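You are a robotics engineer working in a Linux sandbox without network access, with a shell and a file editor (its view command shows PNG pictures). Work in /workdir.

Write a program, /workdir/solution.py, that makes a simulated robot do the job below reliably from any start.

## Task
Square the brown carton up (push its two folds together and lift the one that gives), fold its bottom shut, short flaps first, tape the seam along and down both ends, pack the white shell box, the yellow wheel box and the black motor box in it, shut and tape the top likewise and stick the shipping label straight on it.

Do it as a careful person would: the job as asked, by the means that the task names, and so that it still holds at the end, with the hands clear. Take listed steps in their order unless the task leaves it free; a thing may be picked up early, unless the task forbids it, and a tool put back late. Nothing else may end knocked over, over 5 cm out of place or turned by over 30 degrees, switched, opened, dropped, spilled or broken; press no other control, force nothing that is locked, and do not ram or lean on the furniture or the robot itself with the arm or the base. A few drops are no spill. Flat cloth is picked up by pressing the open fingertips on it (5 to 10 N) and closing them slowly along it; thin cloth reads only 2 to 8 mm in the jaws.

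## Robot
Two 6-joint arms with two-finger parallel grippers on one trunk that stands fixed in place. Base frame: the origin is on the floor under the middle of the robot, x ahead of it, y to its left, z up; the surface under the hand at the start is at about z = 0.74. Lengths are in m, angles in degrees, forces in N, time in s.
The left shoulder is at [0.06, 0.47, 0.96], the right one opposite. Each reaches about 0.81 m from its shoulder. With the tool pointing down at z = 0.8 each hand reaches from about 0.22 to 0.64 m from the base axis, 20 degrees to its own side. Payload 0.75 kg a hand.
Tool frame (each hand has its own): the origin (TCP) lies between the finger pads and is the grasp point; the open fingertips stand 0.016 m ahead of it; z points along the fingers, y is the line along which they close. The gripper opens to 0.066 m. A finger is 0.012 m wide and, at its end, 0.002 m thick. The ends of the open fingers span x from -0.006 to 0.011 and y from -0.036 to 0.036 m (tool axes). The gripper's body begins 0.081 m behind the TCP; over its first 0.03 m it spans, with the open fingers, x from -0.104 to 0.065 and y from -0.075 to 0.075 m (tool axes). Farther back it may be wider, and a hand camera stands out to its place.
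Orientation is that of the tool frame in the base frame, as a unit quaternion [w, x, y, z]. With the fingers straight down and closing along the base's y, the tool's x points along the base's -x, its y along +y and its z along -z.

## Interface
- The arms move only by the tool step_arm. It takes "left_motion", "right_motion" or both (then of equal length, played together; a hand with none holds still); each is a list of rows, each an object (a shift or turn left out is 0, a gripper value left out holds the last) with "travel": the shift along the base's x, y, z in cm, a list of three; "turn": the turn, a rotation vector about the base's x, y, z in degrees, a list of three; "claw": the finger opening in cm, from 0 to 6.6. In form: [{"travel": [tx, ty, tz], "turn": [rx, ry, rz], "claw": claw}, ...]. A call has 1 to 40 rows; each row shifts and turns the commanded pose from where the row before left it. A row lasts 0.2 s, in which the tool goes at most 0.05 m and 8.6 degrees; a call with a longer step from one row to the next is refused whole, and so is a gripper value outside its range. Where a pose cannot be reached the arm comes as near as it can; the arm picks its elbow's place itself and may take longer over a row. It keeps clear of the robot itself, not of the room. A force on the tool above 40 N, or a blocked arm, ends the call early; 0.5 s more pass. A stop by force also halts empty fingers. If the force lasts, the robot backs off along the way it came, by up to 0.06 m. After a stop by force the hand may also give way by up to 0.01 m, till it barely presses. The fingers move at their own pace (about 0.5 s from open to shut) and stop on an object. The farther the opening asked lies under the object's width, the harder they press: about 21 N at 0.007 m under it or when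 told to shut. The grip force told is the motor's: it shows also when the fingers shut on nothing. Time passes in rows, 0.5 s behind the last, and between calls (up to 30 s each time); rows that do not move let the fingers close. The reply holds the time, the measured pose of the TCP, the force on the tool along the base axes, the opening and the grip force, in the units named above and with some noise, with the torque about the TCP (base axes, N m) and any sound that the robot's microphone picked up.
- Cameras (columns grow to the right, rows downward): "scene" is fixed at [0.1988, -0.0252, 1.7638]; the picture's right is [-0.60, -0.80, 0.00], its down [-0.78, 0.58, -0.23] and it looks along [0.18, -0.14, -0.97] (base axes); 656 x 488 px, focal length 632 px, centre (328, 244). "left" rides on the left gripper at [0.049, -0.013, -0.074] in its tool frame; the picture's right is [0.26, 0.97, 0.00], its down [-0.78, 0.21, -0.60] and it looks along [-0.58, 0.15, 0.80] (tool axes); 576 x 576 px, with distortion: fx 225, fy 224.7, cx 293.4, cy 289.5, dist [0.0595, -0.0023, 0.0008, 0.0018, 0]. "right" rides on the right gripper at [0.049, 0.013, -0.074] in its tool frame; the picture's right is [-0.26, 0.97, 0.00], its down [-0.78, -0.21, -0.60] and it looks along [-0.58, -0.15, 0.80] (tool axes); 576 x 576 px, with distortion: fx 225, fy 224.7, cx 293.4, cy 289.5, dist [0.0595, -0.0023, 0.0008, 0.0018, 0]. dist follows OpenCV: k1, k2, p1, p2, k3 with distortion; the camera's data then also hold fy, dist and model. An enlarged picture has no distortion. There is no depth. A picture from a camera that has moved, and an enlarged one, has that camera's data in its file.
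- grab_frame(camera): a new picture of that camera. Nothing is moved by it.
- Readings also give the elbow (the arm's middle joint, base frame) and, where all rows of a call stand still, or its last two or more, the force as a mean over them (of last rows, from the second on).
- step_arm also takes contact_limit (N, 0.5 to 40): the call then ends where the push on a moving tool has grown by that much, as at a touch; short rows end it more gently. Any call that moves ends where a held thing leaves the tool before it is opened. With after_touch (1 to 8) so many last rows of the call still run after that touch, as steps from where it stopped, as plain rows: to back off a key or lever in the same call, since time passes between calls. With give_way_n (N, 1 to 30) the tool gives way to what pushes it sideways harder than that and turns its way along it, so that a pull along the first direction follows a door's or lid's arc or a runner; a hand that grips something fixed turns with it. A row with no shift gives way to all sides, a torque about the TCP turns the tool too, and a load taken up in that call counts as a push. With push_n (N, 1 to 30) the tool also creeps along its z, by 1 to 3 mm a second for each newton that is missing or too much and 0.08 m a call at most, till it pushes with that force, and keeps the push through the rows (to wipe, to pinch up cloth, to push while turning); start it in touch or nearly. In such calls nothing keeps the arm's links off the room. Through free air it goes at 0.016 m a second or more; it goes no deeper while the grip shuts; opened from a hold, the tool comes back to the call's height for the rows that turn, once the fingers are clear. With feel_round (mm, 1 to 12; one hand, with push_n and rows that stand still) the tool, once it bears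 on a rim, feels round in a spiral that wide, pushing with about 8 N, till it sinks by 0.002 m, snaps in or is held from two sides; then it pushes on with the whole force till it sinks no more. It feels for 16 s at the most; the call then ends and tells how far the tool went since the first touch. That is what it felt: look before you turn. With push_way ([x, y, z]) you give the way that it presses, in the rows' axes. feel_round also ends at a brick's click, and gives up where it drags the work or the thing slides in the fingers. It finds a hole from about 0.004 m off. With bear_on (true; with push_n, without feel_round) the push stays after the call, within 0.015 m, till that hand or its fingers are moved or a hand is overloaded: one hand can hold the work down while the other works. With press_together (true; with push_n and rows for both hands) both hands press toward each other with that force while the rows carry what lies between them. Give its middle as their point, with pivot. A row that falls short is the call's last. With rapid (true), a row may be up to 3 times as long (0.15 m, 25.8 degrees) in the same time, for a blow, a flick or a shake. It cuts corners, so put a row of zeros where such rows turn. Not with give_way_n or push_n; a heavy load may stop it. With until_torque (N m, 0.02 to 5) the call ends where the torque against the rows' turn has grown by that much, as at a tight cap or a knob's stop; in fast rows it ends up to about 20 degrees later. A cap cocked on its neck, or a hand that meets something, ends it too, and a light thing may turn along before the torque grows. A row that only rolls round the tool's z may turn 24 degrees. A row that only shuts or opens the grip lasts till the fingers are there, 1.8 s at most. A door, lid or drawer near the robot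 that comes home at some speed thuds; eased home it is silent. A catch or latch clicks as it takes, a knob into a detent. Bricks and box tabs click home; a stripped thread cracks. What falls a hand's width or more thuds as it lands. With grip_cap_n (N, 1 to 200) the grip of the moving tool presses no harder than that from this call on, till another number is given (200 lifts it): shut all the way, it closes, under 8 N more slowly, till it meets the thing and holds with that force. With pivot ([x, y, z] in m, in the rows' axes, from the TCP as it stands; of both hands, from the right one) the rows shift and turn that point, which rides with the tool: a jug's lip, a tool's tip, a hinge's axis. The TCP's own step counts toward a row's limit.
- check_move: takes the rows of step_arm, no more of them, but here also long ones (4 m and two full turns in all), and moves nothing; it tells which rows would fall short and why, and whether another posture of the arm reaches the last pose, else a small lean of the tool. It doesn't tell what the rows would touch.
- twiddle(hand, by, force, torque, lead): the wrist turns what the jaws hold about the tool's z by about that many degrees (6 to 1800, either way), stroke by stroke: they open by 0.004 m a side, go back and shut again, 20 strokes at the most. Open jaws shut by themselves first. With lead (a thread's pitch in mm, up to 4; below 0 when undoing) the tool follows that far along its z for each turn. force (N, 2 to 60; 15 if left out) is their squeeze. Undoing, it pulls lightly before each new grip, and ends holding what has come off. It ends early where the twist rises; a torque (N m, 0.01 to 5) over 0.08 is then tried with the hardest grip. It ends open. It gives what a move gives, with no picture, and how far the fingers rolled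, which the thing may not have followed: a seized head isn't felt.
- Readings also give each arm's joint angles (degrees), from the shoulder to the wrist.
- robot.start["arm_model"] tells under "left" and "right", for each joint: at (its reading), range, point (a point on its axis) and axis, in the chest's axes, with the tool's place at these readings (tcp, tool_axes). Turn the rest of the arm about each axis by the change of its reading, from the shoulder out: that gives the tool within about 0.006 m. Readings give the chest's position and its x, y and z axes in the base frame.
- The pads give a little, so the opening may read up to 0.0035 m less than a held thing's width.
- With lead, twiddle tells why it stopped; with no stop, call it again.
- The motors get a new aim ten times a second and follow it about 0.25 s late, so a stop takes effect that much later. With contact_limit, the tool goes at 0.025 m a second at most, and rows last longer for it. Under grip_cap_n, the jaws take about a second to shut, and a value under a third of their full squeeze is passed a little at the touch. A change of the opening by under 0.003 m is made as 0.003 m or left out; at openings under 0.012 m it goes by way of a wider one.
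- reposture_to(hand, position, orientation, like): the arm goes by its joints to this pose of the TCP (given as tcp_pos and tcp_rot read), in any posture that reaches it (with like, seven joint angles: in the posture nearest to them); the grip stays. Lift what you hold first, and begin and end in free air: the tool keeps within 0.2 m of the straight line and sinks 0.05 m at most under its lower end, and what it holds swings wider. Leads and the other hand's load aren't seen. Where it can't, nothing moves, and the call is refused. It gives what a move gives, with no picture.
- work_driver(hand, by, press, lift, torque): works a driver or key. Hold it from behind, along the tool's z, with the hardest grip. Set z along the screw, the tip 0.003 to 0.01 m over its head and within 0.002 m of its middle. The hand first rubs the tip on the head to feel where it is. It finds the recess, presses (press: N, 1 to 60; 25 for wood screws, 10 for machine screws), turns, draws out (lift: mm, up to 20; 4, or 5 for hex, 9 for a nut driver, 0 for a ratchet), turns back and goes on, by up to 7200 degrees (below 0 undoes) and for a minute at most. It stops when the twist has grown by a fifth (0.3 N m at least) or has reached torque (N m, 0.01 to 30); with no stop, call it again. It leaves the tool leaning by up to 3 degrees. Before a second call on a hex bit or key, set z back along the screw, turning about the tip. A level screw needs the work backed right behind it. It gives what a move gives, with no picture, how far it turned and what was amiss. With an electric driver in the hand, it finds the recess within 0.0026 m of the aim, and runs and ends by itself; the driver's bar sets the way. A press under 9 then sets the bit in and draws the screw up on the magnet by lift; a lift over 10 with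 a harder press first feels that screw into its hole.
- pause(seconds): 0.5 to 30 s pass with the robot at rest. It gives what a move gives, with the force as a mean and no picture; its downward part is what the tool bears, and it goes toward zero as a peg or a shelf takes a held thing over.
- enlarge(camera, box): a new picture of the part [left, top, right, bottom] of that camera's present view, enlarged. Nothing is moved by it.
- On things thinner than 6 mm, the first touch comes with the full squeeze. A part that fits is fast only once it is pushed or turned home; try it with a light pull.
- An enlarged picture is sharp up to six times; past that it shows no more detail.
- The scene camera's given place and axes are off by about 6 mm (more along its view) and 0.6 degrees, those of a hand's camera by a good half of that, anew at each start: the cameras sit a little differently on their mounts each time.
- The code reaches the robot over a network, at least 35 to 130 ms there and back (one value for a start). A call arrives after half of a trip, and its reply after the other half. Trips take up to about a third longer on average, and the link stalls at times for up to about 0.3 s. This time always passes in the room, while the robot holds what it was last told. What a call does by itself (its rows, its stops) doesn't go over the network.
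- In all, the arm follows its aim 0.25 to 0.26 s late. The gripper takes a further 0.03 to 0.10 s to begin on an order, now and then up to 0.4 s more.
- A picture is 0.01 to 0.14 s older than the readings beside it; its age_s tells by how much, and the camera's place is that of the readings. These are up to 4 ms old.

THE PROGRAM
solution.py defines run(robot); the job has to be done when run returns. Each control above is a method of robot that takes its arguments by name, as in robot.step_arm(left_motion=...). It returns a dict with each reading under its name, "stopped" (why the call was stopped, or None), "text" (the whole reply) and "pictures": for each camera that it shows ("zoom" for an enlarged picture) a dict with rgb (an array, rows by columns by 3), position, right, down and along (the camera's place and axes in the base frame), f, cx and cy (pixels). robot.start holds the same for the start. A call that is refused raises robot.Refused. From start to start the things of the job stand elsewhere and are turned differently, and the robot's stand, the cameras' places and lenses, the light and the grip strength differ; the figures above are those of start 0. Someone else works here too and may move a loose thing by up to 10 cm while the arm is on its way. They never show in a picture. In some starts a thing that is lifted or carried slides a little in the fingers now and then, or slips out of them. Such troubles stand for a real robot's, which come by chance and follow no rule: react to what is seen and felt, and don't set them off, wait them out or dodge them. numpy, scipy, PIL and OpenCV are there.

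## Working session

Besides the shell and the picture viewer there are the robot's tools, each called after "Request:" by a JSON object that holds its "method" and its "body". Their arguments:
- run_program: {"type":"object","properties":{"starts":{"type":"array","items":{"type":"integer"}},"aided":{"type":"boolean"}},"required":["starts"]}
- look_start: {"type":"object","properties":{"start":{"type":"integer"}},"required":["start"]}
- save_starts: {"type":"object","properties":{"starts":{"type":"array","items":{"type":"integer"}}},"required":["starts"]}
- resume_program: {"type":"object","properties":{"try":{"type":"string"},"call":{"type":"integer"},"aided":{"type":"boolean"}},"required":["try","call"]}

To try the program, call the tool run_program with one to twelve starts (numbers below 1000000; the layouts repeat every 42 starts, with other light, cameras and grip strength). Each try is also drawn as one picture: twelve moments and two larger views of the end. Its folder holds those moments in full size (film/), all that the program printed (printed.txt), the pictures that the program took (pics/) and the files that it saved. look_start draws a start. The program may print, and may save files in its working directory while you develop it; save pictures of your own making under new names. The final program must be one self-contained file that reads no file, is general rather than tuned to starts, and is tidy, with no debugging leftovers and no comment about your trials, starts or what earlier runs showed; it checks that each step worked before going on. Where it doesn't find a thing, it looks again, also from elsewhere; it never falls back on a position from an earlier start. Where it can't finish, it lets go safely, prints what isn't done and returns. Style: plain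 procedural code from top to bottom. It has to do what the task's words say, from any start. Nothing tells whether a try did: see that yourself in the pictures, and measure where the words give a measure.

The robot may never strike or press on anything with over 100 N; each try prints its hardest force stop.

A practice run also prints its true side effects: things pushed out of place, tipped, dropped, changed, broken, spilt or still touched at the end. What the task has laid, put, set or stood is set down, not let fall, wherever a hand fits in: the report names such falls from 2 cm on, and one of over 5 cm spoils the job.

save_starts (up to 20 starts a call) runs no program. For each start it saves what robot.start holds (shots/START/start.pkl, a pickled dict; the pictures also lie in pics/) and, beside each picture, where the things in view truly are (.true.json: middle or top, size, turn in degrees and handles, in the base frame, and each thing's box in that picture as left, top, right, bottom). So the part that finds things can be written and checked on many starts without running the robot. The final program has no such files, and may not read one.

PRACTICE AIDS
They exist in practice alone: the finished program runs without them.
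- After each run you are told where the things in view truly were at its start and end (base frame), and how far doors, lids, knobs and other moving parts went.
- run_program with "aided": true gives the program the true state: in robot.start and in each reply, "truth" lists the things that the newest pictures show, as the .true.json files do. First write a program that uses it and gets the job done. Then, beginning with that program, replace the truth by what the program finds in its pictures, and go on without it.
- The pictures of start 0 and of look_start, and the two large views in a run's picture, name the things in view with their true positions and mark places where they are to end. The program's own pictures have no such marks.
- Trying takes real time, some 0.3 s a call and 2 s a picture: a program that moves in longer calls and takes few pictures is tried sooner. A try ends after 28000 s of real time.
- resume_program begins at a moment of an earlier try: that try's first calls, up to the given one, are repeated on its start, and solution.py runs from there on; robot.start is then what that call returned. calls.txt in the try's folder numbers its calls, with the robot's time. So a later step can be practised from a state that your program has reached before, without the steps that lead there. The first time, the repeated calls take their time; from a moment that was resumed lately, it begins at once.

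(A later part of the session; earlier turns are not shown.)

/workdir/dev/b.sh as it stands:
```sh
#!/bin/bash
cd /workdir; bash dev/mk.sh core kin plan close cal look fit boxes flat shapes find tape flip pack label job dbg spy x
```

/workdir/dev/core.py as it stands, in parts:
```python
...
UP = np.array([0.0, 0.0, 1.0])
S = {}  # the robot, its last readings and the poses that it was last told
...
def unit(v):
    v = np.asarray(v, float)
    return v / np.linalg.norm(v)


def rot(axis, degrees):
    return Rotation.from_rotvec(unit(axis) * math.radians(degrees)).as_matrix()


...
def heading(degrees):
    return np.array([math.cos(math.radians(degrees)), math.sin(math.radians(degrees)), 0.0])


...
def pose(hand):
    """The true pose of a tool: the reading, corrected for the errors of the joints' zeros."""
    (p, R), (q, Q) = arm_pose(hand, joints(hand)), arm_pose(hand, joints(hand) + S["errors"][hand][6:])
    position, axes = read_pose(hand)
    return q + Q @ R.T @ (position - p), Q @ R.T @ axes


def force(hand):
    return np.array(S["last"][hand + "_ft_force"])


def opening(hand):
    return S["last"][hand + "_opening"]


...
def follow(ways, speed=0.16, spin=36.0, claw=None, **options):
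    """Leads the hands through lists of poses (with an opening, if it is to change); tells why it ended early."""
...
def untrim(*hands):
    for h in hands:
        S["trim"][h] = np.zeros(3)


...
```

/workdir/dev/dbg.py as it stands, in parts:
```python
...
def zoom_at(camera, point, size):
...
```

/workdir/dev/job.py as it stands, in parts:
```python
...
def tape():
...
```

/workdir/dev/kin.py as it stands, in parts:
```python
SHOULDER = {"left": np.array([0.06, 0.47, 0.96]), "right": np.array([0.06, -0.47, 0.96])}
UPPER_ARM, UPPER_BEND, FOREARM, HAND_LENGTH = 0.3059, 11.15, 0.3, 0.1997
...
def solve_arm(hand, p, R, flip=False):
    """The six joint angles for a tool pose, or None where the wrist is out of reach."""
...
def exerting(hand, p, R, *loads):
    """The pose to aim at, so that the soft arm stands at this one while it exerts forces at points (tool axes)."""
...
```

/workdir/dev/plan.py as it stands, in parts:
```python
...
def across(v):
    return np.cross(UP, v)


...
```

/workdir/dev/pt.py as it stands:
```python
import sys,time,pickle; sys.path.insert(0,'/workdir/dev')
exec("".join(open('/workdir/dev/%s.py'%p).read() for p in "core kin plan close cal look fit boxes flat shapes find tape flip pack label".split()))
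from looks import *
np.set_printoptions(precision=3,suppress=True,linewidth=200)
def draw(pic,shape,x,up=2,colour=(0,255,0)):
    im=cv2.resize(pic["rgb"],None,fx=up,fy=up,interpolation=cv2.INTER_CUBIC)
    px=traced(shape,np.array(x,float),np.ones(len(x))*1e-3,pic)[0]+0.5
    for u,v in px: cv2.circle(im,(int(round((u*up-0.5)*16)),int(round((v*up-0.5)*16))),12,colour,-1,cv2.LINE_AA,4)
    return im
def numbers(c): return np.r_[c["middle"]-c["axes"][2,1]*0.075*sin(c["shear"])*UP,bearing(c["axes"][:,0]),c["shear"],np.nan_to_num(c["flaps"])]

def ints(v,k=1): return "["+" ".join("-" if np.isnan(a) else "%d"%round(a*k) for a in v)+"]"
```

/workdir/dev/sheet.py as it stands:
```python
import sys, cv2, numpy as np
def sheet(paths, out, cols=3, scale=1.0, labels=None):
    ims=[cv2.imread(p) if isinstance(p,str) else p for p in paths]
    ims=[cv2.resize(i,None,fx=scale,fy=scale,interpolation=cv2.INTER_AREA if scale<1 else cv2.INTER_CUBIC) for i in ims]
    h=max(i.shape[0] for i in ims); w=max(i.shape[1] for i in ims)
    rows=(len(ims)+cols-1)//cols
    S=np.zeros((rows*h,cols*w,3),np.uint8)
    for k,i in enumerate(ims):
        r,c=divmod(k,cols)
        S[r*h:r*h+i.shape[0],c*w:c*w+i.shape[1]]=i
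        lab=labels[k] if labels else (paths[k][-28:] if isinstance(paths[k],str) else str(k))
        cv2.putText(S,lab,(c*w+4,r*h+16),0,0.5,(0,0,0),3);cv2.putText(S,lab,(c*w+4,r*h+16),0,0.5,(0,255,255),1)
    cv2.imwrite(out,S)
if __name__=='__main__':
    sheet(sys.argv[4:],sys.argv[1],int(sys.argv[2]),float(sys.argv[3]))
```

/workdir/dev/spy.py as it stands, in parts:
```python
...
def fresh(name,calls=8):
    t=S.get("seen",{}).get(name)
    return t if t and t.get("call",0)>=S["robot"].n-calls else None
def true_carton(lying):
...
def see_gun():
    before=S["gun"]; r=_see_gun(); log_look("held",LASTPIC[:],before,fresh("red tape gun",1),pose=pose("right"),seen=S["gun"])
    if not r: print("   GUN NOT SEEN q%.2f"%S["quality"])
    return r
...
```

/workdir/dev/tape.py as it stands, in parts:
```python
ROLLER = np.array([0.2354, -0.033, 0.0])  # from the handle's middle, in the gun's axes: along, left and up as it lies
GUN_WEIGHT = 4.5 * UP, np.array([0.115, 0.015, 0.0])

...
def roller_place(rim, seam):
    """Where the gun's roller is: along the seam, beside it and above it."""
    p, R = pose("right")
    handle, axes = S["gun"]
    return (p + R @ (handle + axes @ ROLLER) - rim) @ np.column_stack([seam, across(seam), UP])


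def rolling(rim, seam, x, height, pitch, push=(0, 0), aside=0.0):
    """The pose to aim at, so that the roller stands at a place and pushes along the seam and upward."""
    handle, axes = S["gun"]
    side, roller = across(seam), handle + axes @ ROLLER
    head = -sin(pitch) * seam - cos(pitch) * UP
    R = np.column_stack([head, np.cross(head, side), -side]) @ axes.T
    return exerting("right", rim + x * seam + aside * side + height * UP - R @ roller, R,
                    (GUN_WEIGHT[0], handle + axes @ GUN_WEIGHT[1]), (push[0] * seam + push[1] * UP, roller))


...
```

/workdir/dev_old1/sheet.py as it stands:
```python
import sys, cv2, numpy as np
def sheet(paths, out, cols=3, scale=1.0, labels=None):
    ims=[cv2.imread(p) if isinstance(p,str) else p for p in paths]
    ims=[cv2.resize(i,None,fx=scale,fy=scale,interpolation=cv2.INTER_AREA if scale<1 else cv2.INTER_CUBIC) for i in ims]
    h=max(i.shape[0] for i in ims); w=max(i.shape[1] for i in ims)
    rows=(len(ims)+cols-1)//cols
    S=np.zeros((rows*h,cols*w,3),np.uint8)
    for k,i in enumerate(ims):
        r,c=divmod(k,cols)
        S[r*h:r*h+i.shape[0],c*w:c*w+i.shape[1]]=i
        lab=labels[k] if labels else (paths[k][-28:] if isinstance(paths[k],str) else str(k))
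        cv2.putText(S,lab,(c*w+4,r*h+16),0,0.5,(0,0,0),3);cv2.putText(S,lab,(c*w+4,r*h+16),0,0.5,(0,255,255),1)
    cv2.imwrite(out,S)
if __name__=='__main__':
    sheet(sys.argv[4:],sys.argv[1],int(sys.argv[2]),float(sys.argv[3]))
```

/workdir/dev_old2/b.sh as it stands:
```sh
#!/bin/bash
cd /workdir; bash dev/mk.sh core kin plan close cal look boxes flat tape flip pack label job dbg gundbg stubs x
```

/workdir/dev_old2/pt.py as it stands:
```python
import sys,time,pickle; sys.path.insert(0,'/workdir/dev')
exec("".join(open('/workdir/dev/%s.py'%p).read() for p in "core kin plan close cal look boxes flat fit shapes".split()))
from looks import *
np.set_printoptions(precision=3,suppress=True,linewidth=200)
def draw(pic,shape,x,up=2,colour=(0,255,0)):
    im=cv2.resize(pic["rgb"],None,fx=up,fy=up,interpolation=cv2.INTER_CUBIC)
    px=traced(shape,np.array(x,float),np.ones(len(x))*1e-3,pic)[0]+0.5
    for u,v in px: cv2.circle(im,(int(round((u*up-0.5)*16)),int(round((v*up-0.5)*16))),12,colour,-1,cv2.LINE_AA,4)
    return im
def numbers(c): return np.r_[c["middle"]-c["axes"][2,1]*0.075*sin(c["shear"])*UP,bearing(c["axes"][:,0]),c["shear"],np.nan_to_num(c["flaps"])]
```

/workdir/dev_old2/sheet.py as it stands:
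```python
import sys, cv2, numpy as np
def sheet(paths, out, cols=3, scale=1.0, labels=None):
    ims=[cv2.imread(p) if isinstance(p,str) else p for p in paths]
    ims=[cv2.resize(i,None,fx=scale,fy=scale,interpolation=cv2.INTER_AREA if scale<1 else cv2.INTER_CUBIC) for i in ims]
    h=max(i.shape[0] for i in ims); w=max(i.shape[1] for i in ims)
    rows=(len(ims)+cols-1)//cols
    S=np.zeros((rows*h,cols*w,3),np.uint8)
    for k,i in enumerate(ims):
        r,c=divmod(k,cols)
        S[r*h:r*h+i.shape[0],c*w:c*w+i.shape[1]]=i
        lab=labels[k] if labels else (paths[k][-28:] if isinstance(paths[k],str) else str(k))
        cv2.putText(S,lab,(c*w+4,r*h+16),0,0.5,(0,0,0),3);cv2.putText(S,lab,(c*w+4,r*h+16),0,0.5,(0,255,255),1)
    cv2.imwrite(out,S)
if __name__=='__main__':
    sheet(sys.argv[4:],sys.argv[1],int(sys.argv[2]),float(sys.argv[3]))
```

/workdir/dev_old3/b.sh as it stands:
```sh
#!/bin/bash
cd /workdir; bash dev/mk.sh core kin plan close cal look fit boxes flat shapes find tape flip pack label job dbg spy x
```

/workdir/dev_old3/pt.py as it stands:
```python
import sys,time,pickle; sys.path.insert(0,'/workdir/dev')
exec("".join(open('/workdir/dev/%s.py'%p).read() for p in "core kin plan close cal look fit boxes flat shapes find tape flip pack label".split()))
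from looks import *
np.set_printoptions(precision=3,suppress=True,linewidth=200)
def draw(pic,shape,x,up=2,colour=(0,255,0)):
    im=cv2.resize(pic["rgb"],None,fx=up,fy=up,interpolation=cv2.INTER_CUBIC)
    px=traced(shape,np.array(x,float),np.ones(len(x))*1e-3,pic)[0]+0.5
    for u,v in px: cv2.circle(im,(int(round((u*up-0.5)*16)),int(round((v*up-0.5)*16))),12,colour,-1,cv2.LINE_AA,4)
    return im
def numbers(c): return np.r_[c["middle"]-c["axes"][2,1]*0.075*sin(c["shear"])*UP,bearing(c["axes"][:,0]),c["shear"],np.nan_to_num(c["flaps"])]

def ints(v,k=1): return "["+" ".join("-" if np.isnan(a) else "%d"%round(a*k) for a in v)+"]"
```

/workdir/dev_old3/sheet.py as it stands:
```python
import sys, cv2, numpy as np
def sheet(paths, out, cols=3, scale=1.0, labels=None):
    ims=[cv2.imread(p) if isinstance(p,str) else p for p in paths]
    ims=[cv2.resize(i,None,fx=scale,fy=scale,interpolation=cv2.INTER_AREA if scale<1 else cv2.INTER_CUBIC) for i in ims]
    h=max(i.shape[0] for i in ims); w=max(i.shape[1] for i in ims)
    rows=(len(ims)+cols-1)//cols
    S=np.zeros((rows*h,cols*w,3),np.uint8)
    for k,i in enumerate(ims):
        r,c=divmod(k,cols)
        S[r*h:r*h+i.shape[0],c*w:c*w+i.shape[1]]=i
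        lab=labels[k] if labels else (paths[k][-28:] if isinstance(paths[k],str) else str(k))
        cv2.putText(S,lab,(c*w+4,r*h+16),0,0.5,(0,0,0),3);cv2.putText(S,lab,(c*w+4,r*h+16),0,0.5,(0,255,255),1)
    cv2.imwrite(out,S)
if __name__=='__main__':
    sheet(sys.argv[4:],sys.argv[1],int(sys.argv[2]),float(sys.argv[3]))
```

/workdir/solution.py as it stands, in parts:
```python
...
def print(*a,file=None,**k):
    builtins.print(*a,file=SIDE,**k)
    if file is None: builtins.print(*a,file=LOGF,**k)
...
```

View /workdir/dev/out/a.png

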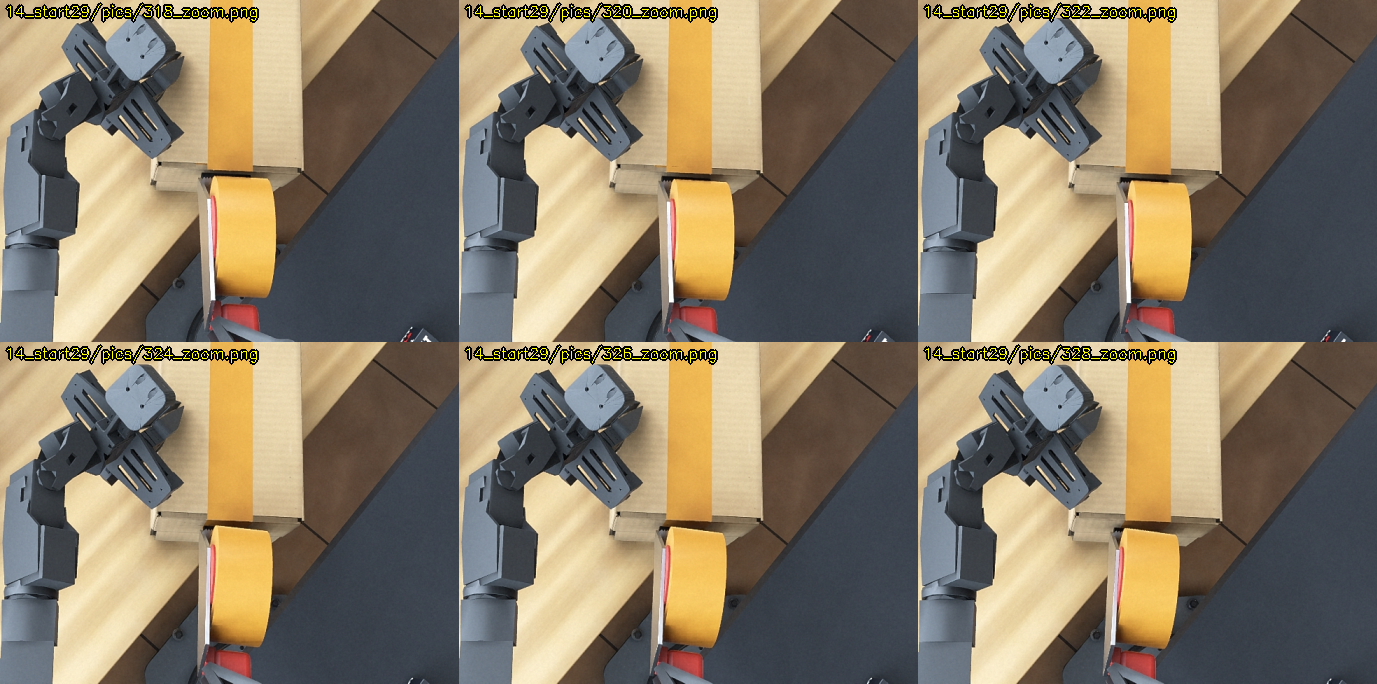

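```bash
cd /workdir && python3 - <<'E'
import json,numpy as np
for blk in open('runs/114_start29/texts.txt').read().split('--- ')[1:]:
    L=blk.splitlines(); n,name=L[0].split(); r={}
    if name!="step_arm": continue
    for l in L[1:]:
        if ': ' in l:
            k,v=l.split(': ',1)
            try: r[k]=json.loads(v)
            except Exception: pass
    print(n,r['right_opening'],r['right_gripper_force'],r['right_torque'],np.round(r['right_joint angles']).astype(int), r['left_ft_force'])
E
grep -n "push_n\|push_way" -r dev/*.py dev_old*/ runs/*/solution.py | cut -c1-140 | awk -F: '{print $1}' | uniq -c | head; python3 dev/sheet.py dev/out/a.png 3 0.7 runs/112_start29/pics/{251,284,321}_right.png
```

```text
262 0.0217 27.1 [0.34, 0.26, 0.11] [ 90  24   0  67 -55  82  38] [2.2, -3.5, 16.4]
264 0.0217 27.7 [0.35, 0.22, 0.16] [ 92  28   0  65 -58  85  39] [2.6, -2.4, 14.6]
266 0.0217 28.1 [0.33, 0.27, 0.17] [ 96  43   0  52 -68  94  29] [1.9, -3.4, 14.2]
268 0.0217 28.3 [0.22, 0.07, -0.15] [ 96  43   0  53 -68  94  30] [0.7, -2.4, 15.8]
270 0.0217 27.4 [0.2, 0.23, -0.16] [ 96  43   0  55 -68  94  30] [1.8, -2.7, 15.6]
272 0.0217 27.4 [0.39, 0.36, 0.15] [ 96  43   0  56 -68  94  29] [2.3, -2.3, 14.4]
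274 0.0219 27.8 [0.57, 0.38, 0.17] [ 96  43   0  56 -69  95  28] [0.5, -2.2, 14.9]
276 0.0219 27.5 [0.35, 0.29, -0.2] [ 95  43   0  54 -69  94  27] [1.4, -0.4, 15.6]
278 0.0219 27.9 [0.39, 0.31, -0.06] [ 95  44   0  55 -69  94  28] [1.8, -1.2, 15.0]
280 0.0219 28.0 [0.34, 0.11, -0.15] [ 95  44   0  56 -69  93  29] [1.1, -1.3, 14.6]
282 0.0221 28.0 [0.66, 0.49, -0.01] [ 95  44   0  57 -69  93  29] [1.4, -0.8, 14.1]
284 0.0221 27.9 [0.41, 0.26, -0.2] [ 95  44   0  57 -69  93  29] [0.7, -0.9, 14.8]
286 0.0226 27.9 [0.6, 0.42, -0.24] [ 95  45   0  57 -69  93  29] [0.9, -1.1, 14.6]
288 0.0226 27.9 [0.59, 0.48, -0.25] [ 94  46   0  56 -69  92  28] [0.9, -0.6, 14.2]
290 0.0226 27.7 [0.49, 0.45, -0.29] [ 94  48   0  55 -69  92  28] [0.0, -0.8, 15.2]
```

View /workdir/dev/out/a.png

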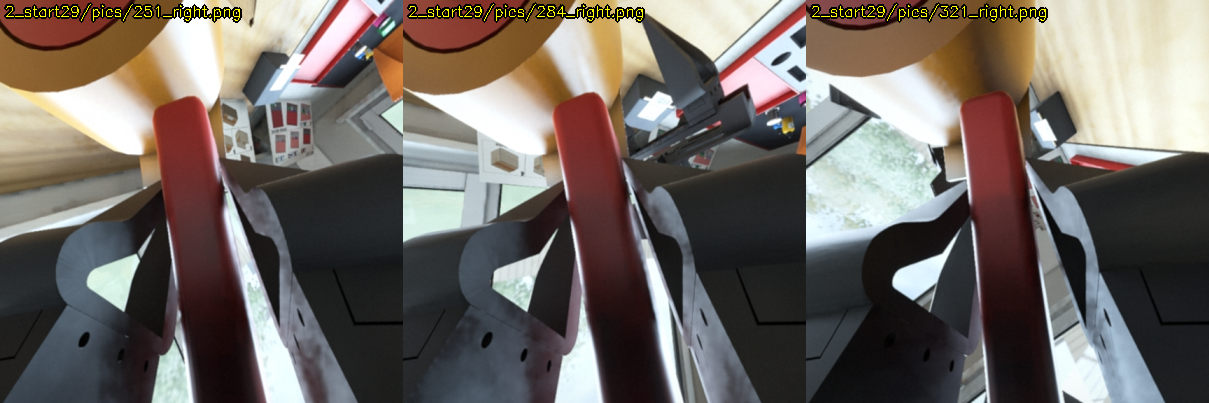

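```bash
cd /workdir && python3 - <<'E'
s=open('dev/tape.py').read()
s=s.replace('''    R = np.column_stack([head, np.cross(head, side), -side]) @ axes.T
    return exerting("right", rim + x * seam + aside * side + height * UP - R @ roller, R,
                    (GUN_WEIGHT[0], handle + axes @ GUN_WEIGHT[1]), (push[0] * seam + push[1] * UP, roller))
''','''    R, load = np.column_stack([head, np.cross(head, side), -side]) @ axes.T, push[0] * seam + push[1] * UP
    roller = R.T @ rot(side, -GRIP_YIELD * np.cross(R @ roller, load) @ side) @ R @ roller
    return exerting("right", rim + x * seam + aside * side + height * UP - R @ roller, R,
                    (GUN_WEIGHT[0], handle + axes @ GUN_WEIGHT[1]), (load, roller))
''')
s=s.replace('''GUN_WEIGHT = 4.5''','''GRIP_YIELD = 9.0  # degrees by which the gun is levered in the jaws per N m
GUN_WEIGHT = 4.5''')
open('dev/tape.py','w').write(s)
E
cat > dev/x.py <<'E'
RESUME=259; TAIL=70
def truth_roller():
    rim,X=S["frame"]; zoom_at("scene",rim+roller_place(rim,X)[0]*X,0.36); p,R=pose("right"); t=fresh("red tape gun",1); tc=true_carton(False) or S["true_carton"]
    c=np.array(t["centre"]); hh=np.array(t["handles"][0]); d=unit(c-hh); w=unit(np.cross(d,-R[:,1])); u=rot(w,-10.7)@d
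    return (hh+np.column_stack([u,np.cross(w,u),w])@ROLLER-tc["middle"]-0.0505*UP)@tc["axes"],tc,w@tc["axes"]
def gl(tag):
    rim,X=S["frame"]; r,tc,w=truth_roller(); S["tr"]=r
    L=np.column_stack([X,across(X),UP]); keep=S["gun"]; e0=roller_place(rim,X); see_gun(); G=S["gun"][1]; e1=roller_place(rim,X); S["gun"]=keep
    print("%-11s"%tag,S["robot"].n,"est",ints(e0,1e3),ints(e1,1e3),"true",ints(r,1e3),"pry %.1f piv %.1f o%.1f"%(math.degrees(math.asin(G[1,0])),math.degrees(math.asin(G[2,0])),1e3*opening("right")),"F",ints(force("right")@L),"M",ints([np.dot(S["last"]["right_torque"],L[:,1])],100),"ax",ints(w[[0,2]],57),"c",ints((tc["middle"]+0.0505*UP-rim)@tc["axes"],1e3))
def body():
    S["step"]="tape"
    rim,seam=S["frame"]; side=across(seam)
    def roll(*stages):
        follow({"right": [rolling(rim, seam, *stage) for stage in stages]}, speed=0.06)
        gl("%.0f,%.0f,%.0f" % (1000 * stages[-1][0], 1000 * stages[-1][1],stages[-1][3][0]))
    near=-62
    roll((-0.125,0.001,-40,(0,-4)),(-0.129,-0.008,-45,(0,-2)),(-0.127,-0.008,near,(0,0)))
    see_gun(); untrim("right")
    roll((-0.127,-0.011,near,(0,0)))
    for k,f in enumerate((2,3,4,5,6,7,8,8,8)):
        roll((-0.125,-0.012-0.005*k,near,(f,0)))
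    roll((-0.135,-0.055,near,(0,0)))
E
bash dev/b.sh
```

```text
(no output)
```

Request:
{"method": "resume_program", "body": {"try": "112_start29", "call": 259, "aided": true}}

```text
start 29: the program ran to its end; ended at 464 s after 38 calls; force stops 0; side effects: parcel front bottom is still touched; parcel gun is still touched; sold shell is still touched; sold wheels is still touched; sold motor is still touched; picture: runs/115_start29/film.png
truly, at the start (base frame, m): brown carton middle [0.477, -0.157, 0.742], turned -87.0 degrees; white shell box middle [0.557, 0.024, 0.774], turned 0.0 degrees; brown carton inside top [0.433, -0.159, 0.818], turned -87.0 degrees; yellow wheel box middle [0.453, 0.149, 0.755], turned 3.0 degrees; black motor box middle [0.334, 0.099, 0.758], turned -61.0 degrees; shipping label middle [0.576, 0.149, 0.815], turned -87.0 degrees; brown carton front bottom flap middle [0.389, -0.161, 0.742], turned to 0.0 degrees (shut 90.0, open 0.0); brown carton back bottom flap middle [0.395, -0.311, 0.751], turned to 0.0 degrees (shut 90.0, open 0.0); brown carton left bottom flap middle [0.391, -0.126, 0.748], turned to 0.0 degrees (shut 90.0, open 0.0); brown carton back wall middle [0.484, -0.307, 0.751], turned to 178.0 degrees (shut 90.0, open 0.0); brown carton left wall middle [0.476, -0.122, 0.748], turned to 2.0 degrees (shut 90.0, open 0.0); brown carton front top flap middle [0.566, -0.153, 0.742], turned to 0.0 degrees (shut 90.0, open 0.0); brown carton back top flap middle [0.573, -0.303, 0.751], turned to 0.0 degrees (shut 90.0, open 0.0); brown carton left top flap middle [0.561, -0.118, 0.748], turned to 0.0 degrees (shut 90.0, open 0.0); label feeder middle [0.614, 0.151, 0.777], turned -87.0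 degrees; red tape gun middle [0.489, -0.549, 0.769], turned 7.0 degrees
truly, at the end (base frame, m): brown carton middle [0.418, -0.12, 0.866], turned 131.0 degrees; brown carton inside top [0.36, -0.17, 0.911], turned 131.0 degrees; black motor box middle [0.006, -0.062, 0.851], turned -90.0 degrees; shipping label middle [0.576, 0.149, 0.815], turned -87.0 degrees; brown carton front bottom flap middle [0.389, -0.145, 0.917], turned to 90.2 degrees (shut 90.0, open 0.0); red tape gun middle [0.197, 0.023, 0.981], turned -57.0 degrees; brown carton right bottom flap middle [0.312, -0.114, 0.913], turned to 89.9 degrees (shut 90.0, open 0.0); brown carton left bottom flap middle [0.408, -0.226, 0.913], turned to 89.9 degrees (shut 90.0, open 0.0); brown carton back bottom flap middle [0.331, -0.195, 0.917], turned to 90.0 degrees (shut 90.0, open 0.0); brown carton right wall middle [0.287, -0.085, 0.866], turned to 90.0 degrees (shut 90.0, open 0.0); brown carton left wall middle [0.433, -0.255, 0.866], turned to 90.0 degrees (shut 90.0, open 0.0); brown carton front top flap middle [0.418, -0.12, 0.778], turned to 0.4 degrees (shut 90.0, open 0.0); brown carton back wall middle [0.302, -0.22, 0.866], turned to 90.0 degrees (shut 90.0, open 0.0); brown carton right top flap middle [0.287, -0.085, 0.781], turned to 0.1 degrees (shut 90.0, open 0.0); label feeder middle [0.614, 0.151, 0.777], turned -87.0 degrees; carton leaflet middle [0.793, -0.074, 0.873], turned -91.0 degrees
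truly, parts that move: brown carton front bottom flap turns from 90 (shut) to 0 (open) degrees: 0 at the start, 0 to 90.3 on the way, 90.2 at the end; brown carton back bottom flap turns from 90 (shut) to 0 (open) degrees: 0 at the start, 0 to 90.2 on the way, 90 at the end; brown carton left bottom flap turns from 90 (shut) to 0 (open) degrees: 0 at the start, 0 to 90 on the way, 89.9 at the end; brown carton back wall turns from 90 (shut) to 0 (open) degrees: 178 at the start, 90 to 178 on the way, 90 at the end; brown carton left wall turns from 90 (shut) to 0 (open) degrees: 2 at the start, 2 to 90 on the way, 90 at the end; brown carton front top flap turns from 90 (shut) to 0 (open) degrees: 0 at the start, 0 to 0.4 on the way, 0.4 at the end; brown carton back top flap turns from 90 (shut) to 0 (open) degrees: 0 at the start, 0 to 0 on the way, 0 at the end; brown carton left top flap turns from 90 (shut) to 0 (open) degrees: 0 at the start, 0 to 0 on the way, 0 at the end
restored 114 call 261
-127,-8,0   263 est [-125 10 7] [-124 9 6] true [-136 11 0] pry -2.6 piv 44.6 o21.7 F [11 -7 -6] M [47] ax [1 -2] c [0 3 1]
-127,-11,0  267 est [-125 3 0] [-125 2 -2] true [-136 3 -7] pry -2.1 piv 44.3 o21.7 F [-12 7 -4] M [18] ax [1 -1] c [0 3 1]
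-125,-12,2  270 est [-114 4 7] [-113 2 7] true [-125 5 1] pry -2.8 piv 44.3 o21.7 F [-11 7 -4] M [34] ax [2 0] c [0 3 1]
-125,-17,3  273 est [-112 4 8] [-114 0 5] true [-125 3 -1] pry -1.3 piv 43.5 o21.9 F [-13 5 -4] M [45] ax [1 0] c [0 3 1]
-125,-22,4  276 est [-109 4 6] [-116 -4 -1] true [-126 -4 -7] pry 0.7 piv 42.3 o22.1 F [-15 7 -4] M [54] ax [0 1] c [0 3 1]
-125,-27,5  279 est [-106 4 4] [-115 -5 -8] true [-126 -4 -13] pry 2.1 piv 41.5 o22.1 F [-14 7 -4] M [72] ax [0 1] c [0 3 1]
  !! call 280 heard: rip
-125,-32,6  282 est [-101 3 3] [-117 -5 -15] true [-127 -10 -20] pry 4.9 piv 41.9 o22.6 F [-15 7 -3] M [82] ax [-1 2] c [0 3 1]
-125,-37,7  285 est [-99 4 3] [-118 -7 -17] true [-127 -13 -21] pry 5.7 piv 41.6 o22.8 F [-17 7 -4] M [93] ax [-2 2] c [1 3 1]
   GUN NOT SEEN q0.12
-125,-42,8  288 est [-93 2 2] [-93 2 2] true [-128 -13 -23] pry -2.6 piv 44.9 o22.9 F [-16 7 -5] M [99] ax [-5 3] c [7 1 1]
   GUN NOT SEEN q0.13
-125,-47,8  291 est [-92 3 -2] [-92 3 -2] true [-128 -15 -27] pry -2.6 piv 44.9 o22.9 F [-10 3 -2] M [82] ax [-6 4] c [7 1 1]
   GUN NOT SEEN q0.14
-125,-52,8  294 est [-91 3 -5] [-91 3 -5] true [-128 -15 -30] pry -2.6 piv 44.9 o22.9 F [-3 -2 -3] M [89] ax [-6 4] c [7 1 1]
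   GUN NOT SEEN q0.12
-135,-55,0  297 est [-132 3 -38] [-132 3 -38] true [-169 -13 -60] pry -2.6 piv 44.9 o22.6 F [11 -7 -5] M [33] ax [-7 2] c [7 1 1]
## END call 297
```

```bash
cd /workdir && cat dev/plan.py | sed -n 1,62p; cat > /tmp/t1.py <<'E'
exec(open('/workdir/dev/pt.py').read())
S["gun"]=np.array([-0.012,0,-0.03]),rot([0,1,0],-45)@rot([1,0,0],180)
flipped=lambda h:False
for c,b in (((0.375,-0.15),-45),((0.355,-0.165),-51.5),((0.39,-0.13),-40)):
  for z in (0.917,0.841):
    rim=np.array([*c,z]); seam=heading(b); print(c,b,z)
    for x,ps in ((0.125,(42,50,58,66)),(-0.125,(-62,-70,-78))):
        out=""
        for pitch in ps:
            p,R=rolling(rim,seam,x,-0.04,pitch); q=solve_arm("right",p,R); w=p-HAND_LENGTH*R[:,2]
            out+=" %d: %.3f %s"%(pitch,np.linalg.norm(w-SHOULDER["right"]),ints(q[[0,1,3,4,5]]) if q is not None else None)+(" w"+ints(w,1e3) if x<0 else "")
        print(out)
E
python3 /tmp/t1.py
```

```text
PLATFORM = {"centre": np.array([-0.02, 0.0, 0.803]), "axes": np.eye(3), "size": np.array([0.4, 1.2, 0.06])}
TABLE = 0.74
REST = {"left": (np.array([0.3, 0.42, 1.1]), slant(0, 10)), "right": (np.array([0.3, -0.42, 1.1]), slant(0, 10))}


def sin(degrees):
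    return math.sin(math.radians(degrees))


def cos(degrees):
    return math.cos(math.radians(degrees))


def across(v):
    return np.cross(UP, v)


def level(point, z):
    return np.array([point[0], point[1], z])


def solid(centre, axes, size):
    return {"centre": np.asarray(centre, float), "axes": axes, "size": np.asarray(size, float)}


def block(xs, ys, zs):
    return np.array([[x, y, z] for z in zs for y in ys for x in xs])


def hand_bodies(width):
    """The gripper's parts, each as eight corners in the tool's axes."""
    bodies = [block((-0.018, 0.018), (-0.077, 0.077), (-0.097, -0.072)),
              block((0.046, 0.072), (-0.026, 0.026), (-0.088, -0.064)),
              block((-0.105, -0.03), (-0.023, 0.023), (-0.15, -0.102)),
              block((-0.035, 0.03), (-0.04, 0.04), (-0.24, -0.097))]
    for side in (1, -1):
        tip, knuckle, root = [block((-half, half), (side * width / 2, side * (width / 2 + thick)), [z]) for half, thick, z
                              in ((0.007, 0.002, 0.016), (0.027, 0.024, -0.044), (0.027, 0.024, -0.072))]
        bodies += [np.vstack([tip, knuckle]), np.vstack([knuckle, root])]
    return bodies


def filled(corners, n=5):
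    """Points all through a body of eight corners."""
    ends = np.stack([np.linspace(1, 0, n), np.linspace(0, 1, n)], 1)
    return np.einsum("ia,jb,kc,abcx->ijkx", ends, ends, ends, corners.reshape(2, 2, 2, 3)).reshape(-1, 3)


def distance_to(thing, points):
    outside = np.abs((points - thing["centre"]) @ thing["axes"]) - thing["size"] / 2
    return np.linalg.norm(np.maximum(outside, 0), axis=-1) + np.minimum(outside.max(-1), 0)


def room(place, things, table=True):
    """The least gap between a hand, at a pose and opening, and these things."""
    p, R, width = place
    points = p + np.vstack([filled(body) for body in hand_bodies(width)]) @ R.T
    return min(points[:, 2].min() - TABLE if table else 1, *(distance_to(thing, points).min() for thing in [PLATFORM, *things]))


(0.375, -0.15) -45 0.917
 42: 0.520 [-5 30 61 77 -46] 50: 0.533 [-7 38 65 82 -44] 58: 0.544 [-8 45 69 87 -41] 66: 0.555 [-10 52 73 91 -38]
 -62: 0.540 [98 40 -72 89 35] w[-10 53 1074] -70: 0.552 [99 47 -76 93 32] w[-27 70 1032] -78: 0.562 [100 54 -80 96 28] w[-39 83 987]
(0.375, -0.15) -45 0.841
 42: 0.503 [-5 36 64 72 -57] 50: 0.521 [-7 44 67 78 -54] 58: 0.539 [-8 52 70 83 -50] 66: 0.557 [-10 60 73 88 -45]
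 -62: 0.529 [98 46 -72 85 45] w[-10 53 998] -70: 0.548 [99 54 -75 90 40] w[-27 71 956] -78: 0.565 [100 63 -79 95 35] w[-39 84 911]
(0.355, -0.165) -51.5 0.917
 42: 0.465 [-10 20 63 73 -52] 50: 0.476 [-12 27 67 78 -51] 58: 0.487 [-14 34 70 82 -50] 66: 0.497 [-15 41 74 87 -49]
 -62: 0.565 [97 46 -70 96 32] w[-4 80 1075] -70: 0.579 [98 55 -75 100 27] w[-19 99 1032] -78: 0.591 [99 63 -80 103 20] w[-30 113 987]
(0.355, -0.165) -51.5 0.841
 42: 0.446 [-10 26 67 67 -63] 50: 0.464 [-12 34 69 73 -62] 58: 0.481 [-14 42 72 79 -59] 66: 0.499 [-15 50 74 84 -57]
 -62: 0.556 [97 52 -70 92 41] w[-4 81 998] -70: 0.575 [98 61 -74 97 35] w[-19 100 956] -78: 0.593 [99 72 -79 101 27] w[-30 114 911]
(0.39, -0.13) -40 0.917
 42: 0.562 [0 41 60 82 -40] 50: 0.576 [-2 49 64 87 -36] 58: 0.588 [-4 57 69 91 -31] 66: 0.599 [-5 67 74 95 -24]
 -62: 0.526 [98 37 -73 84 36] w[-11 38 1074] -70: 0.537 [100 44 -77 88 34] w[-29 54 1032] -78: 0.546 [101 51 -81 92 31] w[-43 66 987]
(0.39, -0.13) -40 0.841
 42: 0.546 [0 45 62 76 -50] 50: 0.565 [-2 53 65 82 -45] 58: 0.584 [-4 63 69 88 -39] 66: 0.601 [-5 75 73 93 -30]
 -62: 0.516 [98 43 -74 81 46] w[-11 39 998] -70: 0.532 [100 51 -78 86 42] w[-30 55 956] -78: 0.549 [101 59 -81 90 38] w[-43 67 911]
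```

```bash
cd /workdir && cat dev/plan.py | sed -n 62,96p; cat dev/close.py
```

```text
def ease(hand, p, R):
    """How well an arm can take a pose: 1 with room to spare, under 0 not at all."""
    q = solve_arm(hand, p, R)
    if q is None:
        return -1.0
    span = np.linalg.norm(p - HAND_LENGTH * R[:, 2] - SHOULDER[hand])
    return min(1.0, (0.595 - span) / 0.04, (min((q - RANGES[:, 0]).min(), (RANGES[:, 1] - q).min()) - 5) / 15,
               (q[4] - 12) / 15)


def others(*names):
    return [thing for name, thing in S["things"].items() if name not in names]


def travel(goals, height=1.0):
    """Takes the hands up, over whatever stands on the table, and down to these poses."""
    def above(hand, p, R, *_):
        return within_reach(hand, level(p, max(p[2], height)), R), R

    rises = {hand: above(hand, *S["aim"][hand]) for hand in goals}
    untrim(*goals)
    claw = {hand: goal[2] for hand, goal in goals.items() if len(goal) > 2}
    ways = {hand: [rises[hand]] + swing_way(hand, rises[hand], above(hand, *goal)) + [goal[:2]] for hand, goal in goals.items()}
    stopped = follow(ways, claw=claw, speed=0.22, spin=42)
    if not stopped:
        settle(*goals)
    return stopped


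def rest(*hands):
    away = {hand: REST[hand] for hand in hands if np.linalg.norm(S["aim"][hand][0] - REST[hand][0]) > 0.01}
    if away:
        travel(away)


LENGTH, WIDTH = 0.1118, 0.0768  # from the carton's middle to its end walls and to its side walls


def fingertip(tip, R, side, width):
    """The tool pose that puts the tip of the finger on the given side at a point."""
    outward = R[:, 1] * np.sign(R[:, 1] @ side)
    return np.asarray(tip) - 0.016 * R[:, 2] - (width / 2 + 0.001) * outward, R, width


def leaning(out, tilt, camera):
    """Fingers one behind the other along out, the hand leaning outward, its camera on the given side."""
    z = -out * math.sin(math.radians(tilt)) - UP * math.cos(math.radians(tilt))
    R = tool_axes(z, out)
    return R if R[:, 0] @ camera > 0 else tool_axes(z, -out)


def flap_way(hinge, out, R, width, angles, radius=0.058, lead=0.006):
    """Poses in which the outer finger's pad folds a flap in by these angles."""
    way = []
    for angle in angles:
        s, c = math.sin(math.radians(angle)), math.cos(math.radians(angle))
        depth = lead * np.clip(angle / 25, 0, 1) - 0.002
        way.append(fingertip(hinge + radius * (UP * c - out * s) - depth * (UP * s + out * c), R, out, width))
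    return way


def lifted(place, by):
    return (place[0] + by, *place[1:])


def crease_short_flaps(rim, seam):
    """Folds both short flaps in at once, so that their pushes cancel; they spring back halfway."""
    out = {"left": -seam, "right": seam}
    R = {hand: leaning(out[hand], tilt, -across(out[hand])) for hand, tilt in (("left", 36), ("right", 20))}

    def way(hand, *angles):
        return flap_way(rim + LENGTH * out[hand] + 0.01 * across(out[hand]) - 0.004 * UP, out[hand], R[hand], 0.04, angles)

    travel({hand: lifted(way(hand, -14)[0], 0.035 * UP) for hand in HANDS}, rim[2] + 0.13)
    follow({hand: way(hand, -14, 0, 15, 30, 45, 60, 75, 90, 100) for hand in HANDS}, speed=0.08)
    settle(*HANDS)
    untrim(*HANDS)
    follow({hand: [lifted(place, 0.004 * UP) for place in way(hand, 80, 60, 45)]
            + [lifted(way(hand, 45)[0], 0.05 * UP + 0.02 * out[hand])] for hand in HANDS})


def straddling(hand, rim, seam, angle, gap, aside, roll, width=0.066):
    """One fingertip on this hand's short flap, at that flap's angle; the other outside a long flap."""
    inward = seam if hand == "left" else -seam
    radius = np.interp(angle, [65, 90], [0.036, 0.024])
    reach, height = radius * sin(angle) - gap * cos(angle), radius * cos(angle) + gap * sin(angle)
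    tip = rim + (reach - LENGTH) * inward + aside * across(inward) + height * UP
    return fingertip(tip, slant(bearing(inward), 50, roll), -UP, width)


def catch_short_flaps(rim, seam):
    """Holds the short flaps down and rolls the hands, so that their other fingers bring the long flaps in over them."""
    def ways(*stages):
        return {hand: [straddling(hand, rim, seam, *stage) for stage in stages] for hand in HANDS}

    swing({hand: lifted(way[0], 0.03 * UP) for hand, way in ways((50, 0.06, 0.037, 15)).items()})
    follow(ways((50, 0.03, 0.037, 15), (50, 0.008, 0.025, 15), (65, 0, 0.024, 18)), speed=0.1)
    lead(ways((80, 0.002, 0.024, 22), (90, 0.003, 0.024, 30), (90, 0.002, 0.024, 38)), gain=0.8 * UP, speed=0.08)
    rolls = ((0.001, 48), (0, 58), (-0.002, 68), (-0.004, 77), (-0.006, 84), (-0.008, 85, 0.058), (-0.009, 85, 0.053))
    return lead(ways(*[(90, gap, 0.024, *roll) for gap, *roll in rolls]), gain=0.4, speed=0.05, spin=25)


def draw_out(hand, rim, seam):
    inward = seam if hand == "left" else -seam
    place = straddling(hand, rim, seam, 90, 0.007, 0.022, 68)
    untrim(hand)
    if hand == "right":
        S["trim"]["left"] = S["trim"]["left"] * [0.2, 0.2, 1] - 0.004 * UP
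        follow({"right": [place], "left": [S["aim"]["left"]]})
    away = fingertip(rim - 0.128 * inward + 0.022 * across(inward) + 0.1 * UP, slant(bearing(inward), 25, 68), -UP, 0.066)
    follow({hand: [place, lifted(place, 0.03 * UP - 0.055 * inward), away]}, speed=0.1)


def fold_long_flap(hand, rim, seam):
    """Folds the long flap on this hand's side down, and goes on pressing it."""
    out = across(seam) if hand == "left" else -across(seam)
    R, shifted, width, sink = {"left": (slant(bearing(seam) - 50, 42), -0.03, 0.066, 0.04),
                               "right": (slant(bearing(seam) + 130, 38), 0.0, 0.004, 0.015)}[hand]

    def at(angle, gap=0.0):
        tip = (rim + shifted * seam + WIDTH * out + 0.002 * UP + 0.056 * (UP * cos(angle) - out * sin(angle))
               + (gap + 0.002) * (out * cos(angle) + UP * sin(angle)))
        return fingertip(tip, R, out, width)

    swing({hand: lifted(at(20, 0.025), 0.05 * UP)})
    follow({hand: [at(20, 0.02), at(20, 0.005)]})
    stopped = lead({hand: [at(angle) for angle in (30, 45, 60, 75, 90)]}, speed=0.06, gain=0.6)
    S["trim"][hand] = -sink * UP
    return stopped or follow({hand: [at(90)]})
```

```bash
cd /workdir && cat dev/look.py; grep -n -B3 -A3 "heard" runs/115_start29/texts.txt | head -20; sed -n 76,98p dev/dbg.py; grep -n "PARKING" dev/boxes.py
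```

```text
CAMERA = np.array([0.049, 0.0, -0.074])  # in the tool's axes


def viewpoint(hand, target, side, distance, slope):
    """A pose from which the hand's camera sees a point clear of the fingers, from about that bearing."""
    def pose_from(turn, flatter):
        R = slant(side + turn + 180, slope + flatter - 12)
        return target + distance * (sin(slope + flatter) * heading(side + turn) + cos(slope + flatter) * UP) - R @ CAMERA, R, 0.066

    def worth(choice):
        return min(0.6, ease(hand, *pose_from(*choice)[:2])) - abs(choice[0]) / 200 - choice[1] / 80

    return pose_from(*max(itertools.product(range(-180, 180, 10), (0, 8, 16, 24)), key=worth))


def sight(camera):
    """A new picture, with a mask of what the robot doesn't hide in it."""
    pic = picture(camera)
    return {**pic, "mask": free_of(pic, robot_outlines(camera))}


def robot_outlines(camera):
    outlines = [] if camera == "scene" else finger_outlines(camera)
    for hand in set(HANDS) - {camera}:
        p, R = pose(hand)
        outlines += [p + (1.1 * body - 0.1 * body.mean(0)) @ R.T for body in hand_bodies(opening(hand))]
        knots = [p - HAND_LENGTH * R[:, 2], np.array(S["last"][hand + "_elbow"]), SHOULDER[hand]]
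        cube = block(*[(-0.045, 0.045)] * 3)
        outlines += [np.vstack([one + cube, two + cube]) for one, two in zip(knots, knots[1:])]
    return outlines


def look(target, distance, slope=42, height=1.05, **sides):
    """Pictures of a point, taken by these hands from these bearings."""
    travel({hand: viewpoint(hand, target, side, distance, slope) for hand, side in sides.items()}, height)
    return [sight(hand) for hand in sides]
173-right joints allow a turn about the tool's z of: [140.0, -200.0]
174-chest position: [-0.0002, 0.0001, 0.96]
175-chest axes: [[1.0, 0.0, 0.0003], [0.0, 1.0, -0.0002], [-0.0003, 0.0002, 1.0]]
176:heard: rip
177---- 281 enlarge
178-1.77 times; it has an f, cx and cy of its own
179---- 282 grab_frame
        self.start = robot.start
        self.Refused = robot.Refused
        self.n = 0

    def snap(self):
        if "last" in S and "aim" in S:
            keep = {k: v for k, v in S.items() if k not in ("robot", "last", "truth", "scene_cam", "seen")}
            LOG.append((self.n, S["last"]["t"], np.r_[S["last"]["left_tcp_pos"], S["last"]["right_tcp_pos"]], pickle.dumps(keep)))

    def __getattr__(self, name):
        f = getattr(self._r, name)
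        def call(**kw):
            self.snap()
            r = f(**kw)
            self.n += 1
            text = r.get("text", "") if isinstance(r, dict) else str(r)
            open("texts.txt", "a").write("--- %d %s\n%s\n" % (self.n, name, text))
            if name not in ("grab_frame", "enlarge", "check_move"):
                odd = [l for l in text.splitlines() if not l.startswith(("t:", "left_", "right_", "chest", "truth", "stops so", "left joints", "right joints"))]
                if odd:
                    print("  !! call", self.n, " / ".join(odd)[:220])
            return r
        return call
5:PARKING = {"white": (-0.083, 0.0), "yellow": (0.006, 0.045), "black": (0.006, -0.065)}  # on the platform, where both arms reach
```

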